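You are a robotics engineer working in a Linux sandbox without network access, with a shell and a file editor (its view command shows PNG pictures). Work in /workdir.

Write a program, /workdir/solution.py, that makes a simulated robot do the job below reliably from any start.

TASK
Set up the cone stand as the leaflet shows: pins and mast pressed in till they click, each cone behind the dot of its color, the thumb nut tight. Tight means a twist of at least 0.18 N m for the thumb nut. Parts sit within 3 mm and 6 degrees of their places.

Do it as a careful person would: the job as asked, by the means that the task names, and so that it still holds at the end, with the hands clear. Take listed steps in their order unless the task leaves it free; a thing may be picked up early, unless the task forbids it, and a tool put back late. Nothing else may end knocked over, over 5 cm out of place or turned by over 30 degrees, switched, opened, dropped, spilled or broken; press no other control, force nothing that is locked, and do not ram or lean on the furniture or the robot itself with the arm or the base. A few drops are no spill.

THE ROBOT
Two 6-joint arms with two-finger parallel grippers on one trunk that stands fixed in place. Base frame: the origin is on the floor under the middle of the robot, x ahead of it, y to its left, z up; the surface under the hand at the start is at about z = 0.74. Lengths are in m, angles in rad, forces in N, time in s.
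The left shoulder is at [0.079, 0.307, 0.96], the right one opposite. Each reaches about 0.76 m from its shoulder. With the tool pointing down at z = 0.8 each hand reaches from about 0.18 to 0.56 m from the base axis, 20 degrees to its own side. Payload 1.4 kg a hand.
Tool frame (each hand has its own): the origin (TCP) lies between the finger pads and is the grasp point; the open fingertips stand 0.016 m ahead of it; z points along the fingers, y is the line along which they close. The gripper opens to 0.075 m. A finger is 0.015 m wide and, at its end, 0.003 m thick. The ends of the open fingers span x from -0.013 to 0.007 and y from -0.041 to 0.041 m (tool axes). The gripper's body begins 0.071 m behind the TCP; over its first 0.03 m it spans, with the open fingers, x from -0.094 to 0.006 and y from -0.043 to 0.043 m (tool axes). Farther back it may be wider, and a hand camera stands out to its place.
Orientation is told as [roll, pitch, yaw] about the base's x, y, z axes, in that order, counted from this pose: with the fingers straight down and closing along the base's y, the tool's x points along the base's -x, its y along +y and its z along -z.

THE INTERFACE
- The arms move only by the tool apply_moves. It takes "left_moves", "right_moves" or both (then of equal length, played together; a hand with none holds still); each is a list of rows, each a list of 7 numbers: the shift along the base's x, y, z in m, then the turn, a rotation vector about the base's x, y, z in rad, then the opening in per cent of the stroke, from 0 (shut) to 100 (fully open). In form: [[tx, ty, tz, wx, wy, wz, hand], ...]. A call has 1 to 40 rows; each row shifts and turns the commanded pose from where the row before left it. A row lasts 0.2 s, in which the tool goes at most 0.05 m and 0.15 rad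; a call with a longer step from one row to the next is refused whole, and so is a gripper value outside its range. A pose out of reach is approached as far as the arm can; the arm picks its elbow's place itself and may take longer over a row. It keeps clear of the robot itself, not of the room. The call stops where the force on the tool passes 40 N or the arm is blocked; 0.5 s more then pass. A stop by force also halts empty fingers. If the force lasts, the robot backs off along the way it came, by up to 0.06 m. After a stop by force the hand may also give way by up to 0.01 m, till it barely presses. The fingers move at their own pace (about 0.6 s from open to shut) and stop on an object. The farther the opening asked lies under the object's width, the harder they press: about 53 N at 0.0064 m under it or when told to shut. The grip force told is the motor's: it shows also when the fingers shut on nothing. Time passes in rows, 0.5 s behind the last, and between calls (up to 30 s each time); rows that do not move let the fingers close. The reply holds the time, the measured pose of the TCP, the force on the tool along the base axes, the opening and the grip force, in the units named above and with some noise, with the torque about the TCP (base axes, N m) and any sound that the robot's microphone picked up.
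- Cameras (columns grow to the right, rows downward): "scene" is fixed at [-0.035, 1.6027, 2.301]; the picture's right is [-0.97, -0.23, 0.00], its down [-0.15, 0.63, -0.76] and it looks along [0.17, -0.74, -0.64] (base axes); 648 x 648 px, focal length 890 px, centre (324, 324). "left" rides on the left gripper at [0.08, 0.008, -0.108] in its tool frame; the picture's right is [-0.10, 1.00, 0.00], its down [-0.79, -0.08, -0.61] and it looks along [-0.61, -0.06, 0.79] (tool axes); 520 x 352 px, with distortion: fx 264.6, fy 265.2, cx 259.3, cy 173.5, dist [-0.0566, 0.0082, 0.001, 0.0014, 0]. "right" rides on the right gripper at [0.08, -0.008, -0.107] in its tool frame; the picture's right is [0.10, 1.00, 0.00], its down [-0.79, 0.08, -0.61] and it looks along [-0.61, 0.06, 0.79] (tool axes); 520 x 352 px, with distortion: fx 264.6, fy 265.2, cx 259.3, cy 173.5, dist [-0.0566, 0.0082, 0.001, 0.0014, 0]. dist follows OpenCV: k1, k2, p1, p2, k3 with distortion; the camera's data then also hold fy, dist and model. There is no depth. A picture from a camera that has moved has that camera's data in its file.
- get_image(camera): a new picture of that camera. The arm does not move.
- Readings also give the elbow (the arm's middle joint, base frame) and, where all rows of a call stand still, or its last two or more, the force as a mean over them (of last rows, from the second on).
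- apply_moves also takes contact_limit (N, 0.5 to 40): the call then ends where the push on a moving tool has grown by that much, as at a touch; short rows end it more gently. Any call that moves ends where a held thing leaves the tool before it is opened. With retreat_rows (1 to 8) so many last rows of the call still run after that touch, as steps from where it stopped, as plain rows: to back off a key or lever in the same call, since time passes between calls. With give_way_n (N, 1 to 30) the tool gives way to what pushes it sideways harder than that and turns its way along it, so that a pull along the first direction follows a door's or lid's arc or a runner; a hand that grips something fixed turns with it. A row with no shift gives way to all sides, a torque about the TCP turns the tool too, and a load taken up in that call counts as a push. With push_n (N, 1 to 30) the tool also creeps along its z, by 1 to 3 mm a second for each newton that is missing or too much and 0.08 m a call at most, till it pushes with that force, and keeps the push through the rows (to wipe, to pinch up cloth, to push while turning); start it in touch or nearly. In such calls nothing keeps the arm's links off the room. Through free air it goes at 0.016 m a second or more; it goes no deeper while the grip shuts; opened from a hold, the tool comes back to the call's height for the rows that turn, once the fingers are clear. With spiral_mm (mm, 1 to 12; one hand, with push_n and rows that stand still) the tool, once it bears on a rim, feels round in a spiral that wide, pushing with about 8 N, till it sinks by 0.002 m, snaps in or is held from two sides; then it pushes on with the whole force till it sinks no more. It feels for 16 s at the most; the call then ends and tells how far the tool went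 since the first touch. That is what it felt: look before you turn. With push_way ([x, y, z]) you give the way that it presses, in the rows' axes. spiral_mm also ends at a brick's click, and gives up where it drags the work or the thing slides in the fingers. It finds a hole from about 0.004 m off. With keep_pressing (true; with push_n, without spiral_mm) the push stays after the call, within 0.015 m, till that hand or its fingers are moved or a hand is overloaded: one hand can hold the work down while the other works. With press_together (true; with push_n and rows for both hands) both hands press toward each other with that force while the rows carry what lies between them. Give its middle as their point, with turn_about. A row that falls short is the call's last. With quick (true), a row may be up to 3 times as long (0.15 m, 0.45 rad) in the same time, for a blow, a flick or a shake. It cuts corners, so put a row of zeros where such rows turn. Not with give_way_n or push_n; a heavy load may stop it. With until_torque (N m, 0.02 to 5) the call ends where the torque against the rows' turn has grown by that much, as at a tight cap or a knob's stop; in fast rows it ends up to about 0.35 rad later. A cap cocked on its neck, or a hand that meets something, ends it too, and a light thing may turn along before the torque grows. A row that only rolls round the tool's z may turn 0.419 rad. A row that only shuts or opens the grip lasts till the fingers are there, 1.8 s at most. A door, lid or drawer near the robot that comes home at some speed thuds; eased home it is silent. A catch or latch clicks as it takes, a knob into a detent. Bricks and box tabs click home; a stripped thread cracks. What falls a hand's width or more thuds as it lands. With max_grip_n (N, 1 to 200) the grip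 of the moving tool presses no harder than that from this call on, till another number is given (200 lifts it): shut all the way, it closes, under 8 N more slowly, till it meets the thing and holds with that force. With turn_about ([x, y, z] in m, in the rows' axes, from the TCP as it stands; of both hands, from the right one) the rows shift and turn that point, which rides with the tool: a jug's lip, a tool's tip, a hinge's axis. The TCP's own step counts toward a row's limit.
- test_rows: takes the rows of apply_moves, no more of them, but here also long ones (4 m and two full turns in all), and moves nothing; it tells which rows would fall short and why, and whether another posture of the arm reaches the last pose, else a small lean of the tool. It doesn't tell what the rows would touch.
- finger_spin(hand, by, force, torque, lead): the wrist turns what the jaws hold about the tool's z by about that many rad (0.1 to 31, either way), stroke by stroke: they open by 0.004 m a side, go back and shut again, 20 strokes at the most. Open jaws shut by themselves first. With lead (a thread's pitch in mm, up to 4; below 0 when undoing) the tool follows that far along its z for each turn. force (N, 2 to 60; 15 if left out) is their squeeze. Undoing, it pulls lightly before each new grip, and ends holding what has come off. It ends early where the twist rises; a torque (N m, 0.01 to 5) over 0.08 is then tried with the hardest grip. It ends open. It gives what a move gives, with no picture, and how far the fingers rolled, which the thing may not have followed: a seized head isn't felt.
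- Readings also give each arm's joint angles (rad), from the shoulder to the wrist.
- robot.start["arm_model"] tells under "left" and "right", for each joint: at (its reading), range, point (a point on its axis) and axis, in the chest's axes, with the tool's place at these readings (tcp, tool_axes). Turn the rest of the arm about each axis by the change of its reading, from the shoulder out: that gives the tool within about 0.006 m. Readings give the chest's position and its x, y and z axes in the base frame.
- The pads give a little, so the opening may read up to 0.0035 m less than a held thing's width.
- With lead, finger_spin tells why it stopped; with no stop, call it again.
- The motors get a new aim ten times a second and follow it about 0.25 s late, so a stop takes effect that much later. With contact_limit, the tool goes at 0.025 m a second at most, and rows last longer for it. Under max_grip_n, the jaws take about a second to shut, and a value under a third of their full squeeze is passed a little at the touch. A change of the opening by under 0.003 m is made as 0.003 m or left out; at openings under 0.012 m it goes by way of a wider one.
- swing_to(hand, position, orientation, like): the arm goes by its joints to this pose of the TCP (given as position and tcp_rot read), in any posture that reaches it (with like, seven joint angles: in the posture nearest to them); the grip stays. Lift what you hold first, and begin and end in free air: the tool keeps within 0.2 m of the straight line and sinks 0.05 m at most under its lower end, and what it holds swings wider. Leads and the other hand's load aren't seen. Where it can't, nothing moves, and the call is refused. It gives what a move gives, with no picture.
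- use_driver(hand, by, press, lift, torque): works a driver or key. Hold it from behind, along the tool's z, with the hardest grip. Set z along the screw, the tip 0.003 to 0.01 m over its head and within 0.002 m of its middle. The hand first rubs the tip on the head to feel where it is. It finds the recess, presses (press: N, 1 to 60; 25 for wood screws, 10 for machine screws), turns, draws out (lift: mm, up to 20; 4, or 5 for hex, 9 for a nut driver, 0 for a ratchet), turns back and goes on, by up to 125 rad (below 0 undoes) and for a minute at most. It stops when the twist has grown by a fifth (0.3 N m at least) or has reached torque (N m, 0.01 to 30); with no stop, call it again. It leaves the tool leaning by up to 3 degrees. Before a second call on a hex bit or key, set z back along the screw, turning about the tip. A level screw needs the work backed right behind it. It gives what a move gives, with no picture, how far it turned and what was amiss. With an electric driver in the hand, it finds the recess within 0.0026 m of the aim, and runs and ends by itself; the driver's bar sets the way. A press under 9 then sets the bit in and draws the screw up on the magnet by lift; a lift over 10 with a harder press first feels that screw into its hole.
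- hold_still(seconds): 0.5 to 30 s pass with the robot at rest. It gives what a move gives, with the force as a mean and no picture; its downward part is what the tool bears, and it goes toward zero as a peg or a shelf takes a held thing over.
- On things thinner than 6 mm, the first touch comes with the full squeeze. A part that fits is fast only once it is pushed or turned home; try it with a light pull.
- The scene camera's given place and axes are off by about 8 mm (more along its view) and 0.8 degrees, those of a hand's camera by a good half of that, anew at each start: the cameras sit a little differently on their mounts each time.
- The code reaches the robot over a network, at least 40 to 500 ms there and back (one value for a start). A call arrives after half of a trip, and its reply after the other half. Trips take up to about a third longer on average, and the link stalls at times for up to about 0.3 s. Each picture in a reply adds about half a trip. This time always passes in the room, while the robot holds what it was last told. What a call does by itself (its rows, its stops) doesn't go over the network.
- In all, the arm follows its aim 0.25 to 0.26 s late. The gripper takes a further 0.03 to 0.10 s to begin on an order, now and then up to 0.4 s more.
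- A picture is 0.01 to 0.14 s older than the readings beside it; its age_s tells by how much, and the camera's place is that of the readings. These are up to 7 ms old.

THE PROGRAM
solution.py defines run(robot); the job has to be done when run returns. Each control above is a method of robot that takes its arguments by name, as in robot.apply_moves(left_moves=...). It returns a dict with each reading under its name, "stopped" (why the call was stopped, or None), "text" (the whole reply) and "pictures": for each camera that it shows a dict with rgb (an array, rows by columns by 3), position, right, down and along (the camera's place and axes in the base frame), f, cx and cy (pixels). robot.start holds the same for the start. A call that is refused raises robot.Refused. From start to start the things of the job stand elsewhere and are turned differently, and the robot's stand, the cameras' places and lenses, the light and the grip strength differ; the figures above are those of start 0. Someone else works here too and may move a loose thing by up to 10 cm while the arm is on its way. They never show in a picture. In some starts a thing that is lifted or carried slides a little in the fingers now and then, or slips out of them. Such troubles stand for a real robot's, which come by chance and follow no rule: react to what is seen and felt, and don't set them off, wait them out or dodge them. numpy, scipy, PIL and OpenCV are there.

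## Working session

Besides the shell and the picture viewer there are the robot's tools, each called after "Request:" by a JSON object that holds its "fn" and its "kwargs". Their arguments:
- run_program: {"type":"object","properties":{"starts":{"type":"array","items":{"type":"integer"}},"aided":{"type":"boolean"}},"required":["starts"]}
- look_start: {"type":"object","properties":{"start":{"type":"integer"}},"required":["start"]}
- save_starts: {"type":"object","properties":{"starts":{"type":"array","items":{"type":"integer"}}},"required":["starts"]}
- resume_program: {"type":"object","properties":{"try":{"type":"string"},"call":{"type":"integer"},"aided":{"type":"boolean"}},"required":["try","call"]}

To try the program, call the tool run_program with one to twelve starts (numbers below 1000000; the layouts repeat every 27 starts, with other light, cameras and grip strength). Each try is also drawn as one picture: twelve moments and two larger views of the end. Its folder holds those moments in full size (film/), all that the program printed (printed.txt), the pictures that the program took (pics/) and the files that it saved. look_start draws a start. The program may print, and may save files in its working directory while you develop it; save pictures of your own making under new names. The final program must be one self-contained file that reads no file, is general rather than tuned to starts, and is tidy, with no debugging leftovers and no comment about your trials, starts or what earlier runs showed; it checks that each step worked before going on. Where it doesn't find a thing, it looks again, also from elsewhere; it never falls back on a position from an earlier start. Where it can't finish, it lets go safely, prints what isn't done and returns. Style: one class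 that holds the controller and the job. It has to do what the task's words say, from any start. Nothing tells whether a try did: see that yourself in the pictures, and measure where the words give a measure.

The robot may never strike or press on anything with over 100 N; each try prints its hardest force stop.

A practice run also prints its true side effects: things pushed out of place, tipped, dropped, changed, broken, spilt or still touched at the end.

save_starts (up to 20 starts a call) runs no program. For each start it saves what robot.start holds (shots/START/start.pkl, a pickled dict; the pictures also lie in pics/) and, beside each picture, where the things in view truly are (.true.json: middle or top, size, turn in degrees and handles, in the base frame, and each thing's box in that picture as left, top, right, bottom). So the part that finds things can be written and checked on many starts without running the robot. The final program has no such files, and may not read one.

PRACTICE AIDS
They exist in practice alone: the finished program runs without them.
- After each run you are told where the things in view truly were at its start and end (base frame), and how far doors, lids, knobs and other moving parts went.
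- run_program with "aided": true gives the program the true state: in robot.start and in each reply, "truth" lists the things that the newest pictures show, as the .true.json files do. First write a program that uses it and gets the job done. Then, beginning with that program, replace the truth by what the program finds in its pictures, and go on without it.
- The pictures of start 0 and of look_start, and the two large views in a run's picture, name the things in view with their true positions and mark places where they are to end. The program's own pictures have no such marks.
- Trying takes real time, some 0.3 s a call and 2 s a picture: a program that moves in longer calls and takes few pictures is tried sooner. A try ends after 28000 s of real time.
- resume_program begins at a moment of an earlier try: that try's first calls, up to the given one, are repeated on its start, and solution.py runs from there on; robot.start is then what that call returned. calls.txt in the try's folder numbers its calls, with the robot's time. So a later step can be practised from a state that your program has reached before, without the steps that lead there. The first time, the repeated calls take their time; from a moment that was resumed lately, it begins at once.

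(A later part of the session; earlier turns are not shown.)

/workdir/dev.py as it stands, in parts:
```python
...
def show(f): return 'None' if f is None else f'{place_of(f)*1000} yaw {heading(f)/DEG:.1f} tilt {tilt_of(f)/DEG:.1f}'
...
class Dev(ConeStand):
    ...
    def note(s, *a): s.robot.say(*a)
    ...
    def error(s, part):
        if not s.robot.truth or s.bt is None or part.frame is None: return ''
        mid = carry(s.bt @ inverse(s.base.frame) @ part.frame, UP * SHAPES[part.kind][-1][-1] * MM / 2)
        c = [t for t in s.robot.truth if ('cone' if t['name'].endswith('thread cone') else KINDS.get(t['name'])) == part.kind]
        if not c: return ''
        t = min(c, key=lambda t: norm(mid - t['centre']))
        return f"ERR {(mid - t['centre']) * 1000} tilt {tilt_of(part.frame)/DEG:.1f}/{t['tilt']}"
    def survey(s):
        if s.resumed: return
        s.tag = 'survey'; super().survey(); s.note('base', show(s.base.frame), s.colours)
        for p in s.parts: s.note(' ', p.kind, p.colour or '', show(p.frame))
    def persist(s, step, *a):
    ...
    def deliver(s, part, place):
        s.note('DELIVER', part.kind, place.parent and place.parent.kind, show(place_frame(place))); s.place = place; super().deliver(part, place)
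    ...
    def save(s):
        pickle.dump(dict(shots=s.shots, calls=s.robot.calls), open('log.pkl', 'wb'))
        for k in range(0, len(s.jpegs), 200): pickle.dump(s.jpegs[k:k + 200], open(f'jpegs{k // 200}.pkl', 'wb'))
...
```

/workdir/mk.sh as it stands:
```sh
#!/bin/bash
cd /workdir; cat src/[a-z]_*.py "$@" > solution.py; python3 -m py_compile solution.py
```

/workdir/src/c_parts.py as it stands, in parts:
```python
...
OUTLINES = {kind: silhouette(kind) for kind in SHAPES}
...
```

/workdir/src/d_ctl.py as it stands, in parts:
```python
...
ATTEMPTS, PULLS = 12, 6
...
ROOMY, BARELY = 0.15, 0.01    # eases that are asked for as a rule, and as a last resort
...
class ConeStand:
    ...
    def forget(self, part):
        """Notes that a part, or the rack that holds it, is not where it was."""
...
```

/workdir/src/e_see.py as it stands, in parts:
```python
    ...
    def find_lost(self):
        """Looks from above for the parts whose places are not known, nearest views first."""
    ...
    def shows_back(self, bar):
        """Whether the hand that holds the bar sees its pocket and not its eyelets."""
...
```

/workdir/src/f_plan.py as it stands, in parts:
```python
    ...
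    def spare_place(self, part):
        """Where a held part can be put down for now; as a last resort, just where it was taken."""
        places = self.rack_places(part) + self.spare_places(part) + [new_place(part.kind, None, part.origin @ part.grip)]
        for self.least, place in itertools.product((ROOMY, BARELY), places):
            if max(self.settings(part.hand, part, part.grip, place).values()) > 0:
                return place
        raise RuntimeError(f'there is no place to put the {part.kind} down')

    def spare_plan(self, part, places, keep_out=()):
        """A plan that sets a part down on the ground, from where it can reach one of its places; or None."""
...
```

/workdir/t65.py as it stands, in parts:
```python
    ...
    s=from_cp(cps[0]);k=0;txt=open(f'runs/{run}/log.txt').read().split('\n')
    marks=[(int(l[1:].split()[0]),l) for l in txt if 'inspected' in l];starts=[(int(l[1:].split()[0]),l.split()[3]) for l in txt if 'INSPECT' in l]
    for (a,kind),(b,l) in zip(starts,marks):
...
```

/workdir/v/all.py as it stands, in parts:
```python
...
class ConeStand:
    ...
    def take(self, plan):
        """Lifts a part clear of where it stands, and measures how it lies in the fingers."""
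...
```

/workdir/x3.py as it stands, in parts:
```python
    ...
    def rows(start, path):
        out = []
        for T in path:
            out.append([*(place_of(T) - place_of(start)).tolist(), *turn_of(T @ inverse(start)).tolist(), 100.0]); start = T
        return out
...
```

```bash
cd /workdir && cat src/d_ctl.py
```

```text
# ------------------------------------------------------------------------------- controller

TRUNK = [block(shift(0.08), 0.083, 0.46, 0.0, 0.78, 0.856), block(shift(-0.04), 0, 0, 0.07, 0.85, 1.6),
         *[block(shift(0.06, y), 0, 0, 0.06, 0.85, 1.0) for y in (-0.3, 0.3)]]
CHEST = np.array(list(itertools.product(np.linspace(0, 0.165, 12), np.linspace(-0.46, 0.46, 47), (0.78, 0.858))))
ROW_SHIFT, ROW_TURN = 0.038, 0.115
SIGHT = np.array([-math.sin(19 * DEG), 0, math.cos(19 * DEG)])   # past the fingers, tool axes
# Views from above as the left hand takes them: x, y, yaw and lean (degrees).
BASE_VIEWS = [(0.34, 0.1, -20, 12), (0.37, 0.1, -20, 24), (0.28, 0.1, -20, 2), (0.35, 0.0, -20, 16),
              (0.27, 0.0, -10, 8), (0.3, 0.2, -45, 10), (0.38, 0.02, -15, 32)]
HIGH_VIEWS = [(0.37, 0.12, -15, 20), (0.30, 0.05, -80, 6), (0.30, 0.25, -70, 6), (0.30, 0.44, -65, 6),
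              (0.40, 0.30, 0, 24), (0.36, 0.47, 15, 16), (0.30, 0.36, 75, 6), (0.30, 0.17, 60, 6)]
MORE_VIEWS = [(0.28, 0.30, 0, 2), (0.29, 0.10, -30, 3), (0.28, 0.52, 60, 8), (0.42, 0.2, 50, 20),
              (0.42, 0.42, -45, 20), (0.33, 0.0, -10, 14)]
GIVE = 0.35 * MM        # how far the readings sink for each newton that the hand presses with
ORDER = ('pin', 'holder', 'cone', 'mast', 'bar', 'nut')
PITCH, STIFF, TIGHT = 1 * MM, 0.12, 0.26    # of the nut's thread; twists where it bears and where it is tight
NUT_CLEAR = 3.5 * MM    # the hand follows the nut no farther down than this above its seat
PULSE = np.array([0.35, 0.7, 1, 1, 1, 0.5, 0])       # shares of a push, one a row
OFFER_WIDE = 0.05       # how far a hand opens for what the other holds out
ATTEMPTS, PULLS = 12, 6
OUT_OF_REACH = 'out of reach'
ROOMY, BARELY = 0.15, 0.01    # eases that are asked for as a rule, and as a last resort
TOOL_DOUBT = spread(*[1.2 * MM] * 3, *[0.004] * 3)   # what the calibration leaves open


class ConeStand:
    """Controls both arms and puts the stand together.  A step that fails raises RuntimeError."""

    def __init__(self, robot):
        self.robot = robot
        self.state = np.zeros(39)     # the errors of both arms, then the base's x, y and yaw
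        self.doubt = block_diag(arm_doubt(-1), arm_doubt(1), np.eye(3))
        self.hands = [Record(name=name, side=side, span=slice(18 * k, 18 * k + 18), order=100.0,
                             load=None, sample=None, cream=None, lag=JOINT_LAG, sag=np.zeros(6), rise=0.0, adrift=False)
                      for k, (name, side) in enumerate((('left', -1), ('right', 1)))]
        self.take_readings(robot.start)
        for hand in self.hands:
            hand.aim = hand.read
            hand.mount = hand.given_mount = inverse(hand.read) @ self.given_camera(robot.start['pictures'][hand.name])
        self.colours = None           # of the base's dots from left to right, once it is found
        self.base, self.rack = Part('base'), Part('rack')
        self.socket = Part('socket', parent=self.base, seat=pose(SOCKET * (1, 1, 0) + UP * BASE_TOP))
        self.mast = Part('mast', parent=self.rack, seat=RACK_SEATS['mast'][0])
        self.block, self.bar, self.nut = Part('block', parent=self.rack, seat=self.mast.seat), Part('bar'), Part('nut')
        self.parts = [self.base, self.socket, self.rack, self.block,
                      *[Part('pin', parent=self.rack, seat=seat) for seat in RACK_SEATS['pin']],
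                      self.mast, *[Part('cone', colour) for colour in COLOURS], self.bar,
                      *[Part('holder') for _ in range(4)], self.nut]
        self.ceiling = TABLE + 0.2    # all that is not yet surveyed is taken to be lower than this
        self.bare = self.tray = self.field = None    # maps of the ground; the field is where a steel rod would stand out
        self.levels = np.full(CELLS.shape[:2], (TABLE + TRAY) / 2)
        self.clutter, self.rims = [], []
        self.places = []
        self.least = ROOMY            # the least ease that a plan has to have
        self.failures = []            # hands and poses of grasps that have failed
        self.depth = 0.395            # how far ahead the base may stand
        self.clicked, self.stops, self.pulls = False, 0, 0

    def note(self, *words):
        pass

    # ---- readings and commands

    def take_readings(self, reply):
        for hand in self.hands:
            rotation = Rotation.from_euler('xyz', reply[hand.name + '_tcp_rot']).as_matrix()
            hand.read = pose(reply[hand.name + '_position'], rotation @ FINGERS_DOWN)
            hand.q = np.delete(reply[hand.name + '_joint angles'], 2)
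            hand.opening = reply[hand.name + '_opening']
            hand.force = np.array(reply[hand.name + '_ft_force'])
            hand.torque = np.array(reply[hand.name + '_ft_torque'])

    @staticmethod
    def given_camera(picture):
        axes = np.c_[picture['right'], picture['down'], picture['along']]
        return pose(picture['position'], Rotation.from_matrix(axes).as_matrix())

    def other(self, hand):
        return self.hands[hand is self.hands[0]]

    def tool(self, hand, q=None):
        """The tool's true pose, now or at given joint readings."""
        return true_tool(hand.side, self.state[hand.span], hand.q if q is None else q)

    def reckon_higher(self, hand, rise):
        """Takes an arm to be so much higher than its calibration says, till it next travels."""
        self.state[hand.span][-1] += rise - hand.rise
        hand.rise = rise

    def joints(self, hand, tool):
        return read_joints(hand.side, self.state[hand.span], tool)

    def joints_for(self, hand, tool):
        q = self.joints(hand, tool)
        if joint_room(q) < -0.035:
            raise RuntimeError(f'a pose is out of the {hand.name} arm\'s reach')
        return q

    def send(self, hand, path, quick=False):
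        """Commands a row for each set of joint angles, or more where the step would be too long.

        Returns why the arm was stopped, or None.
        """
        aims = [hand.aim]
        for q in path:
            step = gap(aims[-1], forward(hand.side, np.clip(q, JOINT_LOW + 0.003, JOINT_HIGH - 0.003))[0])
            count = int(max(norm(step[:3]) / 0.049, norm(step[3:]) / 0.148) / (3 if quick else 1)) + 1
            aims += [aims[-1] @ nudge(step * (k + 1) / count) for k in range(count)]
        rows = [[*(place_of(b) - place_of(a)).tolist(), *turn_of(b @ inverse(a)).tolist(), float(hand.order)]
                for a, b in zip(aims, aims[1:])]
        for first in range(0, len(rows), 40):
            stop = self.apply(hand, rows[first:first + 40], aims[first:first + 41], quick=quick)
            if stop:
                return stop
        return None

    def apply(self, hand, rows, aims, **options):
        return self.digest(self.robot.apply_moves(**{hand.name + '_moves': rows}, **options), hand, aims)

    def digest(self, reply, hand, aims):
        """Takes in the reply to a move along some aims, and returns why it was stopped or None.

        A row that falls short leaves the aim part of the way along it.  A stop resets both arms' aims.
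        """
        self.take_readings(reply)
        self.listen(reply)
        hand.aim, short = aims[-1], OUT_OF_REACH in reply['text']
        if short:
            told = re.search(r'row (\d+): .*?short by ([\d.]+) m and ([\d.]+) rad', reply['text'])
            hand.aim, hand.adrift = hand.read, True
            if told and int(told[1]) < len(aims):
                start, end = aims[int(told[1]) - 1:int(told[1]) + 1]
                step = gap(start, end)
                missing = (3 * float(told[2]) + float(told[3])) / (3 * norm(step[:3]) + norm(step[3:]) + 1e-6)
                hand.aim = start @ nudge(step * max(0.0, 1 - missing))
        stops = max([self.stops, *map(int, re.findall(r'stops so far: (\d+)', reply['text']))])
        for each in self.hands if reply['stopped'] or stops > self.stops else ():
            each.aim, each.adrift = each.read, True
        self.stops = stops
        return reply['stopped'] or (OUT_OF_REACH if short else None)

    def listen(self, reply):
        """Keeps track of whether a part has clicked in, and not popped out again."""
        for row in reply['text'].split('\n'):
            for sound in re.findall('snap|click|pop', row) if row.startswith('heard') else ():
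                self.clicked = sound != 'pop'

    def stay(self, hand, rows=1, **options):
        self.apply(hand, [[0.0] * 6 + [float(hand.order)]] * rows, [hand.aim], **options)

    def open_to(self, hand, width):
        """Opens the fingers; from a hold, the arm first ceases to strain against it."""
        if hand.order == 0:
            self.send(hand, [hand.q + hand.sag])
        hand.order = 100 * min(1.0, width / STROKE)
        self.stay(hand)

    def shut(self, hand, force):
        hand.order = 0.0
        self.stay(hand, 3, max_grip_n=force)

    def aimed_joints(self, hand):
        q = backward(hand.side, hand.aim)
        return hand.q if q is None else q

    def leg(self, hand, start, end, pace=1.0):
        """Joint angles, one set a row, along a straight line in joint space."""
        frames = [forward(hand.side, q)[0] for q in np.linspace(start, end, 9)]
        steps = np.array([gap(a, b) for a, b in zip(frames, frames[1:])])
        rows = 8 * max(norm(steps[:, :3]).max() / ROW_SHIFT, norm(steps[:, 3:]).max() / ROW_TURN)
        return list(np.linspace(start, end, int(rows / pace) + 2)[1:])

    def straight(self, hand, start, end, step):
        """Joint angles, one set a row, along a straight line of the tool."""
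        move, twist = place_of(end) - place_of(start), turn_of(end @ inverse(start))
        count = int(max(norm(move) / step, norm(twist) / (3 * step))) + 1
        return [self.joints_for(hand, pose(place_of(start) + share * move, turn(share * twist) @ start[:3, :3]))
                for share in np.linspace(0, 1, count + 1)[1:]]

    def droop(self, hand, q):
        """How far the joints hang behind their command, by the arm's own sag and by its load."""
        if hand.load is None:
            return hand.sag
        return hand.sag + lead_for(hand.side, q, place_of(forward(hand.side, q)[0]), UP * GRIPS[hand.load.kind].weight)

    def follow(self, hand, path, pushes=None, quick=False):
        """Takes the joints along a path, with the command ahead of them by their lag and their droop.

        Both are learnt in free air.  In touch with something, pushes gives each row's further lead,
        and what may have stopped the arm is returned.
        """
        lead, aims = np.clip(self.aimed_joints(hand) - hand.q - self.droop(hand, hand.q), -hand.lag, hand.lag), []
        for before, q in zip([hand.q] + path, path):
            lead = np.clip(lead + 8 * (q - before), -hand.lag, hand.lag)
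            aims.append(q + lead + self.droop(hand, q))
        distance = norm(path[-1] - hand.q)
        stop = self.send(hand, aims if pushes is None else np.add(aims, pushes), quick)
        if pushes is not None and stop == OUT_OF_REACH:
            self.send(hand, aims[-1:])
        self.check_hold(hand)
        if pushes is None:
            if stop:
                raise RuntimeError(f'the {hand.name} arm was stopped ({stop})')
            miss = np.clip(path[-1] - hand.q, -0.03, 0.03) * (abs(lead) == hand.lag)
            hand.sag = np.clip(hand.sag + (0.7 if distance > 0.4 else 0.5) * miss, -0.05, 0.05)
            hand.lag = np.clip(hand.lag + 0.1 * miss * np.sign(lead), 0.5 * JOINT_LAG, 1.6 * JOINT_LAG)
        return stop

    def slide(self, hand, goal, step=0.012):
        """Moves the tool straight to a pose in free air; more slowly where the arm is nearly stretched."""
        bend = min(hand.q[2], self.joints_for(hand, goal)[2])
        self.follow(hand, self.straight(hand, self.tool(hand), goal, step * np.clip(bend - 0.2, 0.3, 1.0)))

    def back_off(self, hand, most=0.05):
        """Draws the fingers back along their own line, less far where the joints would not allow it."""
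        ways = [self.tool(hand) @ shift(z=-share * most) for share in (1, 0.8, 0.6, 0.4)]
        self.slide(hand, next((way for way in ways if joint_room(self.joints(hand, way)) > -0.02), ways[-1]))

    def stroke(self, hand, goal):
        """Lifts the tool and lowers it to a pose, every joint from the same side each time."""
        q, top = self.joints_for(hand, goal), shift(z=0.007) @ goal
        way = self.joints_for(hand, top) - q
        way = np.where(abs(way) > 0.004, np.sign(way), 1) * np.maximum(abs(way), 0.008)
        rise = shift(z=max(0.0, top[2, 3] - self.tool(hand)[2, 3])) @ self.tool(hand)
        self.follow(hand, self.straight(hand, self.tool(hand), rise, 0.006) + self.straight(hand, rise, top, 0.012)[:-1]
                    + [q + share * way for share in (1, 1, 0.6, 0.25, 0)])

    def bear(self, hand, goal, point, forces, wiggle=0.0, quick=False):
        """Moves toward a pose while a point in the tool's frame pushes with one force a row."""
        path = self.straight(hand, self.tool(hand), goal, 0.006)
        path += path[-1:] * (len(forces) - len(path))
        forces = [forces[0]] * (len(path) - len(forces)) + list(forces)
        return self.follow(hand, path, [lead_for(hand.side, path[-1], carry(goal, point), force)
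                                        + wiggle * hand.lag * (1, 1, -1, 1, 1, 1) * (-1) ** k * (k < len(path) - 1)
                                        for k, force in enumerate(forces)], quick)

    # ---- paths

    def part_blocks(self, without=()):
        """All parts that are known and not held."""
        return [piece for part in self.parts if part.frame is not None and part.hand is None
                and part not in without for piece in blocks_of(part)]

    def blocks(self, without=()):
        return TRUNK + self.clutter + self.part_blocks(without)

    def gauge(self, hand, others=None):
        """A function that tells the room round an arm at given joint angles.

        It counts the table, all known things, and the other arm now or at other joint angles.
        """
        other = self.other(hand)
        others = [other.q] if others is None else others
        blocks = np.array(self.blocks() + [floor(self.ceiling)])
        body = np.vstack([self.balls(other, q) for q in others])
        limbs = np.vstack([limb_balls(other.side, q) for q in others])

        def room(q):
            balls = self.balls(hand, q)
            return min(clearance(balls, blocks), apart(balls, body), apart(limb_balls(hand.side, q), limbs))

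        return room

    def balls(self, hand, q, opening=None, load=True):
        """Balls that fill the hand, its load and the forearm; the fingers come first."""
        errors = self.state[hand.span]
        flange, places, _ = forward(hand.side, q + joint_errors(errors, q))
        own = hand_balls(hand.opening if opening is None else opening)
        if load and hand.load is not None:
            own = np.vstack([own, balls_at(hand.load.grip, BALLS[hand.load.kind])])
        arm = np.c_[np.linspace(places[2], places[3], 5), np.full(5, 0.045)]
        return np.vstack([balls_at(flange @ nudge(errors[9:15]), own), arm]) + (*errors[15:], 0)

    def route(self, hand, start, goal):
        """Joint-space corners of a path that keeps clear of all known things, or None."""
        room_at = self.gauge(hand)
        ends = [(self.balls(hand, q), room_at(q)) for q in (start, goal)]

        def travelled(a, b):
            return norm(a[:, :3] - b[:, :3]).max()

        def clear(a, b):
            count = int(travelled(self.balls(hand, a), self.balls(hand, b)) / 0.015) + 2
            for share in sorted(np.linspace(0, 1, count), key=lambda s: abs(s - 0.5)):
                balls = self.balls(hand, a + share * (b - a))
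                need = min(0.025, *[room - 0.002 + 0.1 * travelled(balls, end) for end, room in ends])
                if room_at(a + share * (b - a)) < need:
                    return False
            return True

        def ways_out(q):
            tool = self.tool(hand, q)
            outward = unit((place_of(tool) - shoulder(hand.side)) * (1, 1, 0))
            corners = [self.joints(hand, pose(place_of(tool) + up * UP - back * outward,
                                              turn(lean * np.cross(outward, UP)) @ tool[:3, :3]))
                       for up in (0.04, 0.09, 0.15, 0.22) for back in (-0.06, 0.0, 0.05, 0.12)
                       for lean in (0.0, 0.4)]
            return [q] + [c for c in corners if joint_room(c) > 0.03 and clear(q, c)]

        if clear(start, goal):
            return [goal]
        pairs = [(a, b) for ups in [ways_out(goal)] for a in ways_out(start) for b in ups]
        for a, b in sorted(pairs, key=lambda p: norm(p[0] - start) + norm(p[1] - p[0]) + norm(goal - p[1])):
            if clear(a, b):
                return [q for q in (a, b) if q is not start and q is not goal] + [goal]
        return None

    def travel(self, hand, goal):
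        """Takes the tool to a pose through free air, by way of its rest if there is no shorter path."""
        self.reckon_higher(hand, 0.0)
        end, rest = self.joints_for(hand, goal), self.joints_for(hand, rest_pose(hand.side))
        corners, path = self.route(hand, hand.q, end), []
        if corners is None:
            legs = self.route(hand, hand.q, rest), self.route(hand, rest, end)
            if None in legs:
                raise RuntimeError(f'no clear path for the {hand.name} arm')
            corners = legs[0] + legs[1]
        for a, b in zip([hand.q] + corners, corners):
            path += self.leg(hand, a, b, 0.85 if hand.load else 1.0) + [b]
        self.follow(hand, path)
        if hand.adrift:
            self.anchor(hand, end)

    def anchor(self, hand, q):
        """After a stop the commanded pose is only roughly known.  In free air, this sets it anew."""
        aim = forward(hand.side, q + self.droop(hand, q) - hand.sag)[0]
        angles = Rotation.from_matrix(aim[:3, :3] @ FINGERS_DOWN).as_euler('xyz')
        try:
            reply = self.robot.swing_to(hand=hand.name, position=place_of(aim).tolist(), orientation=angles.tolist(),
                                        like=np.insert(q, 2, 0).tolist())
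        except self.robot.Refused:
            return
        hand.sag, hand.adrift = np.zeros(6), False
        self.digest(reply, hand, [aim])

    def park(self, hand):
        """Takes a hand out of the way, and opens it if it is empty."""
        if norm(place_of(self.tool(hand) - rest_pose(hand.side))) > 0.04:
            self.travel(hand, rest_pose(hand.side))
        if hand.load is None and hand.order < 100:
            self.open_to(hand, STROKE)

    # ---- cameras and calibration

    def look(self, hand):
        """A picture of a hand's camera at rest, with the chest and the grippers marked as hiding what is behind them."""
        for attempt in range(3):
            if attempt:
                self.stay(hand, 2)
            reply = self.robot.get_image(camera=hand.name)
            self.listen(reply)
            picture = reply['pictures'][hand.name]
            if norm(gap(hand.read @ hand.given_mount, self.given_camera(picture))[:3]) < 2.1 * MM:
                break
            self.note('   moving', hand.name, gap(hand.read @ hand.given_mount, self.given_camera(picture))[:3] * 1000)
        shot, other = make_shot(picture, self.tool(hand) @ hand.mount), self.other(hand)
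        shot.hand, shot.q, shot.opening, shot.other = hand, hand.q, hand.opening, (other, other.q, other.opening)
        self.mark_gripper(shot)
        return shot

    def mark_gripper(self, shot):
        shot.camera = self.tool(shot.hand, shot.q) @ shot.hand.mount
        shot.hidden[:] = 0
        chest = carry(inverse(shot.camera), CHEST)
        ahead = abs(chest[:, :2]).max(1) < 1.6 * chest[:, 2]
        if ahead.any():
            cover(shot.hidden, shot, CHEST[ahead])
        for hand, q, opening in ((shot.hand, shot.q, shot.opening), shot.other):
            for piece in gripper_pieces(opening):
                corners = carry(self.tool(hand, q), piece)
                if hand is shot.hand or carry(inverse(shot.camera), corners)[:, 2].min() > 0.03:
                    cover(shot.hidden, shot, corners)

    def tie_camera(self, shot):
        """Finds the open fingers in a picture and so the camera's place on the hand."""
        hand, outline = shot.hand, finger_outline(shot.hand.side)
        view = shot, np.zeros_like(shot.hidden)
        start = best_shift([view], [self.tool(hand, shot.q)], outline, grid(MM, 0.015, 0.015, 0.015))
        fit = fit_outline(view, outline, start, spread(*[0.005] * 3, *[0.006] * 3))
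        if fit.share > 0.7:
            hand.mount, hand.sample = inverse(fit.frame) @ shot.camera, shot
            self.mark_gripper(shot)

    def put(self, part, frame):
        """Notes where a part is, and with it all that sits in it."""
        part.frame = frame
        if frame is not None:
            part.last = place_of(frame)
        for child in self.parts:
            if child.parent is part:
                self.put(child, None if frame is None else frame @ child.seat)

    def lodge(self, part, place, height):
        """Notes that a part rests at a place, so far above its seat."""
        part.parent, part.seat = place.parent, place.seat @ shift(z=height)
        self.put(part, place_frame(place) @ shift(z=height))

    def forget(self, part):
        """Notes that a part, or the rack that holds it, is not where it was."""
        if part.parent is self.rack:
            part = self.rack
        self.put(part, part.frame)
        self.put(part, None)
        part.parent = part.place = None
        part.done = False

    def masked(self, shot, subject=None):
        """The shot's mask with the known parts added that may hide the subject (None: any)."""
        hidden, eye = shot.hidden.copy(), place_of(shot.camera)
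        loose = subject is not None and not subject.hand and subject.parent in (None, self.rack)
        for part in self.parts:
            if part.frame is None or part is subject or part in (self.base, self.socket) and not loose:
                continue
            frame = self.tool(part.hand) @ part.grip if part.hand else part.frame
            corners = carry(frame, HULLS[part.kind])
            if subject is not None and not part.hand and part.parent is not subject and (
                    corners[:, 2].max() < subject.frame[2, 3] + 0.008 or part is subject.parent
                    or norm(frame[:2, 3] - eye[:2]) > norm(subject.middle[:2] - eye[:2]) - 0.01):
                continue
            if carry(inverse(shot.camera), corners)[:, 2].min() > 0.01:
                cover(hidden, shot, corners, 3)
        return hidden

    def see_base(self, shot):
        """The base's pose as this picture shows it, or None.  It also improves the calibration."""
        view, fit = (shot, self.masked(shot)), None
        if self.colours:
            start = best_shift([view], [self.base.frame], base_outline, grid(MM, 0.008, 0.008, 0))
            fit = fit_outline(view, base_outline, start, spread(0.004, 0.004, 0.002, 0.006, 0.006, 0.02))
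        if fit is None or fit.share < 0.75 or fit.hits < 60:
            fits = {colours: fit_outline(view, base_outline, start, spread(*[0.008] * 3, *[0.03] * 3))
                    for colours, start in find_base(shot, self.colours).items()}
            colours = max(fits, key=lambda key: fits[key].hits, default=None)
            fit = fits.pop(colours, None)
            if fit is None or fit.share < 0.65 or fit.hits < 60 or any(rival.hits > 0.85 * fit.hits for rival in fits.values()):
                return None
            if self.colours is None:
                self.colours, self.state[-3:] = colours, (*fit.frame[:2, 3], heading(fit.frame))
        seen = inverse(shot.camera) @ fit.frame
        self.learn(shot, seen, fit.doubt)
        self.mark_gripper(shot)
        pixels = project(shot, carry(shot.camera @ seen, PLAIN))
        plain = in_view(shot, pixels, view[1])
        if plain.sum() > 8:
            cream = np.median(sample(shot.smooth, pixels)[plain], 0)
            shot.hand.cream = cream if shot.hand.cream is None else 0.8 * shot.hand.cream + 0.2 * cream
        return shot.camera @ seen

    def learn(self, shot, seen, noise):
        """Kalman update of the arm's errors and the base's place from one sight of the base."""
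        hand = shot.hand

        def miss(state):
            camera = true_tool(hand.side, state[hand.span], shot.q) @ hand.mount
            return gap(seen, inverse(camera) @ on_table(*state[-3:]))

        lever = transport(inverse(hand.mount @ seen))
        noise = 3 * noise + lever @ spread(*[0.7 * MM] * 3, *[0.003] * 3) @ lever.T
        for drift in (0.1 * MM, 0.05):
            doubt = self.doubt + spread(*[0] * 36, drift, drift, 5 * drift)
            state = self.state
            for _ in range(3):
                off = miss(state)
                slopes = np.array([miss(state + 1e-5 * axis) - off for axis in np.eye(39)]).T / 1e-5
                surprise = off + slopes @ (self.state - state)
                weight = np.linalg.inv(slopes @ doubt @ slopes.T + noise)
                gain = doubt @ slopes.T @ weight
                state = self.state - gain @ surprise
            if surprise @ weight @ surprise < 25:
                self.state, self.doubt = state, doubt - gain @ slopes @ doubt
                break
        self.put(self.base, on_table(*self.state[-3:]))

    def view_poses(self, hand, target, distances, leans, turns, others=None):
        """Clear and reachable tool poses whose camera sees the target past the fingers."""
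        room_at, away = self.gauge(hand, others), target - shoulder(hand.side)
        for distance, lean, angle in itertools.product(distances, leans, turns):
            tool = hand_pose(target, math.atan2(away[1], away[0]) + angle * DEG, lean * DEG)
            tool = tool @ pose(-place_of(hand.mount) - distance * SIGHT)
            q = self.joints(hand, tool)
            if joint_room(q) > 0.06 and room_at(q) > 0.025:
                yield tool

    def foresee(self, hand, tool, others):
        """A shot from a pose, only to tell what the fingers and the other hand at given joint angles would hide."""
        shot, other = copy.copy(hand.sample), self.other(hand)
        shot.hand, shot.q, shot.opening, shot.other = hand, self.joints(hand, tool), STROKE, (other, others, other.opening)
        shot.hidden = shot.hidden.copy()
        self.mark_gripper(shot)
        return shot

    def high_view(self, hand, x, y, yaw, lean):
        """A picture from above everything; y and yaw are given as for the left hand."""
        self.travel(hand, hand_pose((x, -hand.side * y, 1.0), -hand.side * yaw * DEG, lean * DEG))
        return self.look(hand)

    def seek_base(self, hand):
        """Looks for the base from above; at first this also ties the camera to the open fingers."""
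        self.park(self.other(hand))
        for view in BASE_VIEWS + HIGH_VIEWS + MORE_VIEWS:
            shot = self.high_view(hand, *view)
            if hand.sample is None:
                self.tie_camera(shot)
            if hand.sample and self.see_base(shot) is not None:
                return
        raise RuntimeError(f'the {hand.name} camera does not find the base')

    def calibrate(self, hand, distances, count):
        """Looks at the base from several sides, and returns the shots."""
        views = [(tool, self.joints(hand, tool)) for tool in self.view_poses(
            hand, carry(self.base.frame, (-0.01, 0, BASE_TOP)), distances, (-5, 8, 20, 32), range(-60, 61, 20))]
        shots, used = [], []
        while views and len(shots) < count and len(used) < 2 * count:
            used.append(hand.q)
            self.travel(hand, max(views, key=lambda view: norm(np.array(used) - view[1]).min())[0])
            shot = self.look(hand)
            if self.see_base(shot) is not None:
                shots.append(shot)
        return shots
```

```bash
cd /workdir && cat > x12.py <<'EOF'

# the bar is put on its back by a hand-over, and then has to be righted
LIMIT = 1500; MAX_TROUBLES = 6; ATTEMPTS = 3
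PLAIN_BAR = OUTLINES['bar']
class Flipper(Dev):
    def inspect(s, part):
        s.note('INSPECT', part.kind, show(part.frame), s.error(part))
        ok = super().inspect(part); s.note('  inspected', ok, show(part.frame), s.error(part)); return ok
    def turn_over(s, bar):
        s.note('TURN OVER', bar.hand.name); super().turn_over(bar)
def run(robot):
    s = Flipper(robot)
    try:
        s.survey(); bar = s.bar
        def fetch():
            s.find_lost(); s.least = ROOMY
            if bar.hand: return
            plan = s.spare_plan(bar, []); s.least = BARELY; plan = plan or s.spare_plan(bar, []); s.least = ROOMY
            if plan is None: print('no plan'); raise Stop
            s.take(plan)
        def spoil():
            fetch(); print('upright shows back:', s.shows_back(bar))
            OUTLINES['bar'] = lambda eye: (lambda rows: rows[rows[:, 6] == 0])(PLAIN_BAR(eye))
            try: s.turn_over(bar); s.deliver(bar, s.spare_place(bar))
            finally: OUTLINES['bar'] = PLAIN_BAR
            print('spoilt', s.error(bar)); s.forget(bar)
        def mend():
            fetch(); back = s.shows_back(bar); print('shows back:', back)
            if back: s.turn_over(bar)
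            s.deliver(bar, s.spare_place(bar)); print('mended', s.error(bar))
        s.persist(spoil); s.persist(mend); s.persist(s.let_go)
    except Stop: pass
    except Exception as e: print('CRASH', repr(e)); s.note('CRASH', traceback.format_exc())
    finally: s.save()
EOF
./mk.sh dev.py x12.py
```

```text
(no output)
```

Request:
{"fn": "run_program", "kwargs": {"starts": [1,2,3,4], "aided": true}}

```text
start 1: the program ran to its end; ended at 398 s after 157 calls; force stops 0; side effects: none; picture: runs/044_start1/film.png
truly, at the start (base frame, m): cone stand base middle [0.493, -0.142, 0.762], turned -87.0 degrees; cone holder middle [0.348, 0.267, 0.763], turned 160.0 degrees; yellow thread cone middle [0.57, -0.498, 0.791], turned 94.0 degrees; cone holder middle [0.628, 0.099, 0.759], turned -57.0 degrees; green thread cone middle [0.464, -0.377, 0.791], turned -89.0 degrees; cone holder middle [0.447, 0.268, 0.763], turned -83.0 degrees; red thread cone middle [0.455, -0.512, 0.791], turned -89.0 degrees; cone holder middle [0.358, 0.037, 0.761], turned -32.0 degrees; blue thread cone middle [0.546, -0.377, 0.791], turned -3.0 degrees; thread guide bar middle [0.37, -0.453, 0.756], turned -89.0 degrees; spool pin middle [0.499, 0.268, 0.793], turned -92.0 degrees; spool pin middle [0.497, 0.208, 0.793], turned -92.0 degrees; spool pin middle [0.494, 0.148, 0.793], turned -92.0 degrees; spool pin middle [0.492, 0.088, 0.793], turned -92.0 degrees; square mast middle [0.577, 0.205, 0.843], turned -92.0 degrees; thumb nut middle [0.568, 0.105, 0.755], turned -92.0 degrees
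truly, at the end (base frame, m): cone stand base middle [0.493, -0.142, 0.762], turned -87.0 degrees; cone holder middle [0.348, 0.267, 0.763], turned 160.0 degrees; yellow thread cone middle [0.57, -0.498, 0.791], turned 94.0 degrees; cone holder middle [0.628, 0.099, 0.759], turned -57.0 degrees; green thread cone middle [0.464, -0.377, 0.791], turned -89.0 degrees; cone holder middle [0.447, 0.268, 0.763], turned -83.0 degrees; red thread cone middle [0.455, -0.512, 0.791], turned -89.0 degrees; cone holder middle [0.358, 0.037, 0.761], turned -32.0 degrees; blue thread cone middle [0.546, -0.377, 0.791], turned -3.0 degrees; thread guide bar middle [0.305, -0.136, 0.748], turned 90.0 degrees; spool pin middle [0.499, 0.268, 0.793], turned -92.0 degrees; spool pin middle [0.497, 0.208, 0.793], turned -92.0 degrees; spool pin middle [0.494, 0.148, 0.793], turned -92.0 degrees; spool pin middle [0.492, 0.088, 0.793], turned -92.0 degrees; square mast middle [0.577, 0.205, 0.843], turned -92.0 degrees; thumb nut middle [0.568, 0.105, 0.755], turned -92.0 degrees
upright shows back: False
spoilt ERR [ 0.3 -7.4  0. ] tilt 1.9/180
shows back: True
mended ERR [ 1.1 -2.   2.1] tilt 1.1/0

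start 2: the program ran to its end; ended at 398 s after 158 calls; force stops 0; side effects: none; picture: runs/044_start2/film.png
truly, at the start (base frame, m): cone stand base middle [0.432, 0.064, 0.762], turned -84.0 degrees; cone holder middle [0.332, 0.592, 0.755], turned 135.0 degrees; yellow thread cone middle [0.521, -0.329, 0.791], turned -73.0 degrees; cone holder middle [0.467, 0.538, 0.76], turned -71.0 degrees; green thread cone middle [0.411, -0.17, 0.791], turned -90.0 degrees; cone holder middle [0.286, 0.162, 0.755], turned -144.0 degrees; red thread cone middle [0.401, -0.305, 0.791], turned -90.0 degrees; cone holder middle [0.375, 0.323, 0.763], turned -14.0 degrees; blue thread cone middle [0.489, -0.147, 0.791], turned -118.0 degrees; thread guide bar middle [0.275, -0.132, 0.755], turned -81.0 degrees; spool pin middle [0.436, 0.475, 0.793], turned -90.0 degrees; spool pin middle [0.436, 0.415, 0.793], turned -90.0 degrees; spool pin middle [0.436, 0.355, 0.793], turned -90.0 degrees; spool pin middle [0.436, 0.295, 0.793], turned -90.0 degrees; square mast middle [0.516, 0.415, 0.843], turned -90.0 degrees; thumb nut middle [0.511, 0.315, 0.755], turned -90.0 degrees
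truly, at the end (base frame, m): cone stand base middle [0.432, 0.064, 0.762], turned -84.0 degrees; cone holder middle [0.332, 0.592, 0.755], turned 135.0 degrees; yellow thread cone middle [0.521, -0.329, 0.791], turned -73.0 degrees; cone holder middle [0.467, 0.538, 0.76], turned -71.0 degrees; green thread cone middle [0.411, -0.17, 0.791], turned -90.0 degrees; cone holder middle [0.286, 0.162, 0.755], turned -144.0 degrees; red thread cone middle [0.401, -0.305, 0.791], turned -90.0 degrees; cone holder middle [0.375, 0.323, 0.763], turned -14.0 degrees; blue thread cone middle [0.489, -0.147, 0.791], turned -118.0 degrees; thread guide bar middle [0.329, 0.003, 0.752], turned -90.0 degrees; spool pin middle [0.436, 0.475, 0.793], turned -90.0 degrees; spool pin middle [0.436, 0.415, 0.793], turned -90.0 degrees; spool pin middle [0.436, 0.355, 0.793], turned -90.0 degrees; spool pin middle [0.436, 0.295, 0.793], turned -90.0 degrees; square mast middle [0.516, 0.415, 0.843], turned -90.0 degrees; thumb nut middle [0.511, 0.315, 0.755], turned -90.0 degrees
upright shows back: False
spoilt ERR [-0.2 -6.4 -0.3] tilt 0.8/180
shows back: True
mended ERR [-1.3 -5.  -5.6] tilt 7.5/2

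start 3: the program ran to its end; ended at 381 s after 156 calls; force stops 0; side effects: none; picture: runs/044_start3/film.png
truly, at the start (base frame, m): cone stand base middle [0.406, -0.08, 0.762], turned -90.0 degrees; cone holder middle [0.299, 0.412, 0.76], turned 101.0 degrees; yellow thread cone middle [0.44, -0.485, 0.791], turned 39.0 degrees; cone holder middle [0.378, 0.391, 0.761], turned -92.0 degrees; green thread cone middle [0.372, -0.339, 0.791], turned -20.0 degrees; cone holder middle [0.26, 0.312, 0.763], turned -64.0 degrees; red thread cone middle [0.35, -0.456, 0.791], turned -90.0 degrees; cone holder middle [0.242, -0.029, 0.755], turned -20.0 degrees; blue thread cone middle [0.461, -0.333, 0.791], turned -23.0 degrees; thread guide bar middle [0.328, -0.249, 0.752], turned -180.0 degrees; spool pin middle [0.41, 0.333, 0.793], turned -99.0 degrees; spool pin middle [0.401, 0.273, 0.793], turned -99.0 degrees; spool pin middle [0.392, 0.214, 0.793], turned -99.0 degrees; spool pin middle [0.383, 0.155, 0.793], turned -99.0 degrees; square mast middle [0.48, 0.261, 0.843], turned -99.0 degrees; thumb nut middle [0.474, 0.145, 0.755], turned 129.0 degrees
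truly, at the end (base frame, m): cone stand base middle [0.406, -0.08, 0.762], turned -90.0 degrees; cone holder middle [0.299, 0.412, 0.76], turned 101.0 degrees; yellow thread cone middle [0.44, -0.485, 0.791], turned 39.0 degrees; cone holder middle [0.378, 0.391, 0.761], turned -92.0 degrees; green thread cone middle [0.372, -0.339, 0.791], turned -20.0 degrees; cone holder middle [0.26, 0.312, 0.763], turned -64.0 degrees; red thread cone middle [0.35, -0.456, 0.791], turned -90.0 degrees; cone holder middle [0.242, -0.029, 0.755], turned -20.0 degrees; blue thread cone middle [0.461, -0.333, 0.791], turned -23.0 degrees; thread guide bar middle [0.307, -0.039, 0.748], turned 90.0 degrees; spool pin middle [0.41, 0.333, 0.793], turned -99.0 degrees; spool pin middle [0.401, 0.273, 0.793], turned -99.0 degrees; spool pin middle [0.392, 0.214, 0.793], turned -99.0 degrees; spool pin middle [0.383, 0.155, 0.793], turned -99.0 degrees; square mast middle [0.48, 0.261, 0.843], turned -99.0 degrees; thumb nut middle [0.474, 0.145, 0.755], turned 129.0 degrees
upright shows back: False
spoilt ERR [ 0.8 10.2  3.6] tilt 0.7/180
shows back: True
mended ERR [-0.5 -0.3  1.7] tilt 0.7/0

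start 4: the program ran to its end; ended at 374 s after 150 calls; force stops 0; side effects: none; picture: runs/044_start4/film.png
truly, at the start (base frame, m): cone stand base middle [0.404, 0.06, 0.762], turned -88.0 degrees; cone holder middle [0.225, 0.417, 0.762], turned 111.0 degrees; yellow thread cone middle [0.485, -0.32, 0.791], turned -89.0 degrees; cone holder middle [0.263, 0.011, 0.755], turned -118.0 degrees; green thread cone middle [0.394, -0.166, 0.791], turned 23.0 degrees; cone holder middle [0.21, 0.331, 0.759], turned -92.0 degrees; red thread cone middle [0.385, -0.312, 0.791], turned -89.0 degrees; cone holder middle [0.289, 0.602, 0.755], turned -48.0 degrees; blue thread cone middle [0.476, -0.186, 0.791], turned 6.0 degrees; thread guide bar middle [0.293, -0.321, 0.756], turned 98.0 degrees; spool pin middle [0.386, 0.475, 0.793], turned -90.0 degrees; spool pin middle [0.386, 0.415, 0.793], turned -90.0 degrees; spool pin middle [0.386, 0.355, 0.793], turned -90.0 degrees; spool pin middle [0.386, 0.295, 0.793], turned -90.0 degrees; square mast middle [0.466, 0.415, 0.843], turned -90.0 degrees; thumb nut middle [0.461, 0.315, 0.755], turned -90.0 degrees
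truly, at the end (base frame, m): cone stand base middle [0.404, 0.06, 0.762], turned -88.0 degrees; cone holder middle [0.225, 0.417, 0.762], turned 111.0 degrees; yellow thread cone middle [0.485, -0.32, 0.791], turned -89.0 degrees; cone holder middle [0.263, 0.011, 0.755], turned -118.0 degrees; cone holder middle [0.21, 0.331, 0.759], turned -92.0 degrees; red thread cone middle [0.385, -0.312, 0.791], turned -89.0 degrees; cone holder middle [0.289, 0.602, 0.755], turned -48.0 degrees; blue thread cone middle [0.476, -0.186, 0.791], turned 6.0 degrees; thread guide bar middle [0.355, -0.512, 0.748], turned 90.0 degrees; spool pin middle [0.386, 0.475, 0.793], turned -90.0 degrees; spool pin middle [0.386, 0.415, 0.793], turned -90.0 degrees; spool pin middle [0.386, 0.355, 0.793], turned -90.0 degrees; spool pin middle [0.386, 0.295, 0.793], turned -90.0 degrees; square mast middle [0.466, 0.415, 0.843], turned -90.0 degrees; thumb nut middle [0.461, 0.315, 0.755], turned -90.0 degrees; cone stand pin parts board middle [0.366, 0.385, 0.759], turned -90.0 degrees
upright shows back: False
spoilt ERR [ 0.6 -1.9 -3.3] tilt 1.0/180
shows back: True
mended ERR [-0.7  5.4  0.4] tilt 0.7/0
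```

```bash
cd /workdir && for k in 1 2 3 4; do echo == $k; grep -E "TURN|offered|took|sides|TROUBLE|>>|INSPECT|inspected" runs/044_start$k/log.txt | cut -c1-200; done
```

```text
== 1
[77 t148]   sides [65.4, 36.0]
[77 t148] TURN OVER right
[81 t162]   offered 169/171 [  1.  -19.2  -9.6   3.8   0.5  -0.3]
[83 t171]   offered 203/210 [-0.1 -7.1 -0.8  0.4 -0.1  0.1]
[85 t180]   offered 187/249 [ 1.3  2.   4.2 -0.7 -0.  -0.2]
[87 t193]   took over 21.8 [48.1  0.2  1.2] yaw 90.6 tilt 156.9
[109 t238] INSPECT bar [ 313.  -130.6  740.7] yaw 0.6 tilt 4.5 ERR [0.3 0.6 0.6] tilt 4.5/180
[116 t260]   inspected True [ 312.5 -131.1  740.1] yaw 0.4 tilt 0.2 ERR [0.5 0.  0.1] tilt 0.2/180
[130 t313]   sides [8.200000000000003, 58.8]
[130 t313] TURN OVER right
[134 t330]   offered 193/211 [-1.1 -7.9 -5.4 -1.2  0.6 -0. ]
[136 t337]   offered 273/297 [ 2.5  0.   2.1 -0.1  0.8 -0.4]
[138 t348]   offered 300/345 [ 0.5  0.5 -0.6  0.1  0.  -0.2]
[140 t363]   took over 21.6 [45.7 -0.4  2.7] yaw -90.2 tilt 156.9
== 2
[77 t147]   sides [63.599999999999994, 37.2]
[77 t147] TURN OVER right
[81 t164]   offered 175/176 [-0.6 15.8 -8.1 -2.5  0.2 -0.5]
[83 t172]   offered 212/219 [ 0.1 -0.   2.2  0.   0.3 -0. ]
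[85 t181]   offered 253/255 [ 0.7 -4.   2.   1.   0.1 -0.2]
[87 t194]   took over 21.8 [48.4 -5.2  1.2] yaw -89.6 tilt 157.1
[109 t244] INSPECT bar [330.7  20.3 748.8] yaw -0.5 tilt 11.7 ERR [ 3.1 -2.5  8.6] tilt 11.7/180
[116 t266]   inspected True [325.8  23.2 739.9] yaw -0.3 tilt 0.2 ERR [-0.1  0.2 -0.1] tilt 0.2/180
[129 t312]   sides [-1.0, 47.2]
[129 t312] TURN OVER right
[133 t328]   offered 214/225 [-5.  -9.1  0.  -0.4  1.6  0.5]
[135 t336]   offered 292/305 [ 0.3  0.8 -0.5  0.4  0.9 -0.2]
[137 t346]   offered 322/354 [ 0.3 -0.4 -0.1  0.   0.   0. ]
[139 t361]   took over 21.4 [46.6  0.   2. ] yaw -89.9 tilt 157.0
== 3
[77 t148]   sides [17.200000000000003, 3.0]
[77 t148] TURN OVER right
[82 t166]   offered 145/195 [-0.7  6.1  4.2  2.8 -2.5 -0.3]
[84 t172]   offered 176/216 [-0.4  6.2 -0.4 -1.1 -1.   0.1]
[86 t178]   offered 193/256 [-1.4  0.6 -1.4 -0.5 -0.3 -0.1]
[88 t187]   took over 21.4 [-36.7   0.4  37.7] yaw 90.3 tilt 157.2
[109 t228] INSPECT bar [308.1 -53.  740.2] yaw 0.2 tilt 15.1 ERR [ 1.4 -0.2 -0.1] tilt 15.1/180
[116 t253]   inspected True [305.3 -52.3 739.9] yaw -0.1 tilt 0.4 ERR [ 0.6  0.3 -0.1] tilt 0.4/180
[130 t304]   sides [33.80000000000001, 51.0]
[130 t304] TURN OVER left
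[134 t317]   offered 205/221 [-0.2  1.3 -1.4  2.2  1.3 -0.1]
[136 t325]   offered 257/278 [-0.9 -3.1 -1.4 -0.4 -0.  -0.2]
[138 t335]   offered 309/341 [ 0.8 -0.4 -0.5 -0.2 -0.1 -0. ]
[140 t348]   took over 21.5 [46.7  1.5  1.3] yaw 89.7 tilt 156.8
== 4
[77 t155]   sides [77.4, 41.2]
[77 t155] TURN OVER right
[81 t170]   offered 167/184 [ 1.6 -7.3 -0.7  2.1  0.   0.1]
[83 t177]   offered 202/218 [-1.8 -3.5 -2.2 -0.4 -0.1 -0.3]
[85 t185]   offered 237/258 [-1.3 -4.  -0.5 -0.8  0.   0. ]
[87 t196]   took over 21.8 [ 4.1  0.1 19.9] yaw 89.8 tilt 157.0
[105 t233] INSPECT bar [530.1 172.5 739.4] yaw -1.2 tilt 1.6 ERR [-1.5  7.2 -0.6] tilt 1.6/180
[111 t245]   inspected True [532.  165.2 739.8] yaw -0.1 tilt 0.5 ERR [ 0.4 -0.2 -0.2] tilt 0.5/180
[124 t294]   sides [25.599999999999994, 63.20000000000002]
[124 t294] TURN OVER left
[128 t312]   offered 230/242 [-2.8 -0.4  0.2 -1.1  1.9  0.5]
[130 t321]   offered 256/306 [ 1.3 -0.5 -0.3 -1.3  0.2  0. ]
[132 t329]   offered 283/364 [ 0.7  2.7  2.3  1.3 -0.   0.1]
[134 t341]   took over 21.8 [46.  -2.   3.4] yaw 90.2 tilt 157.1
```

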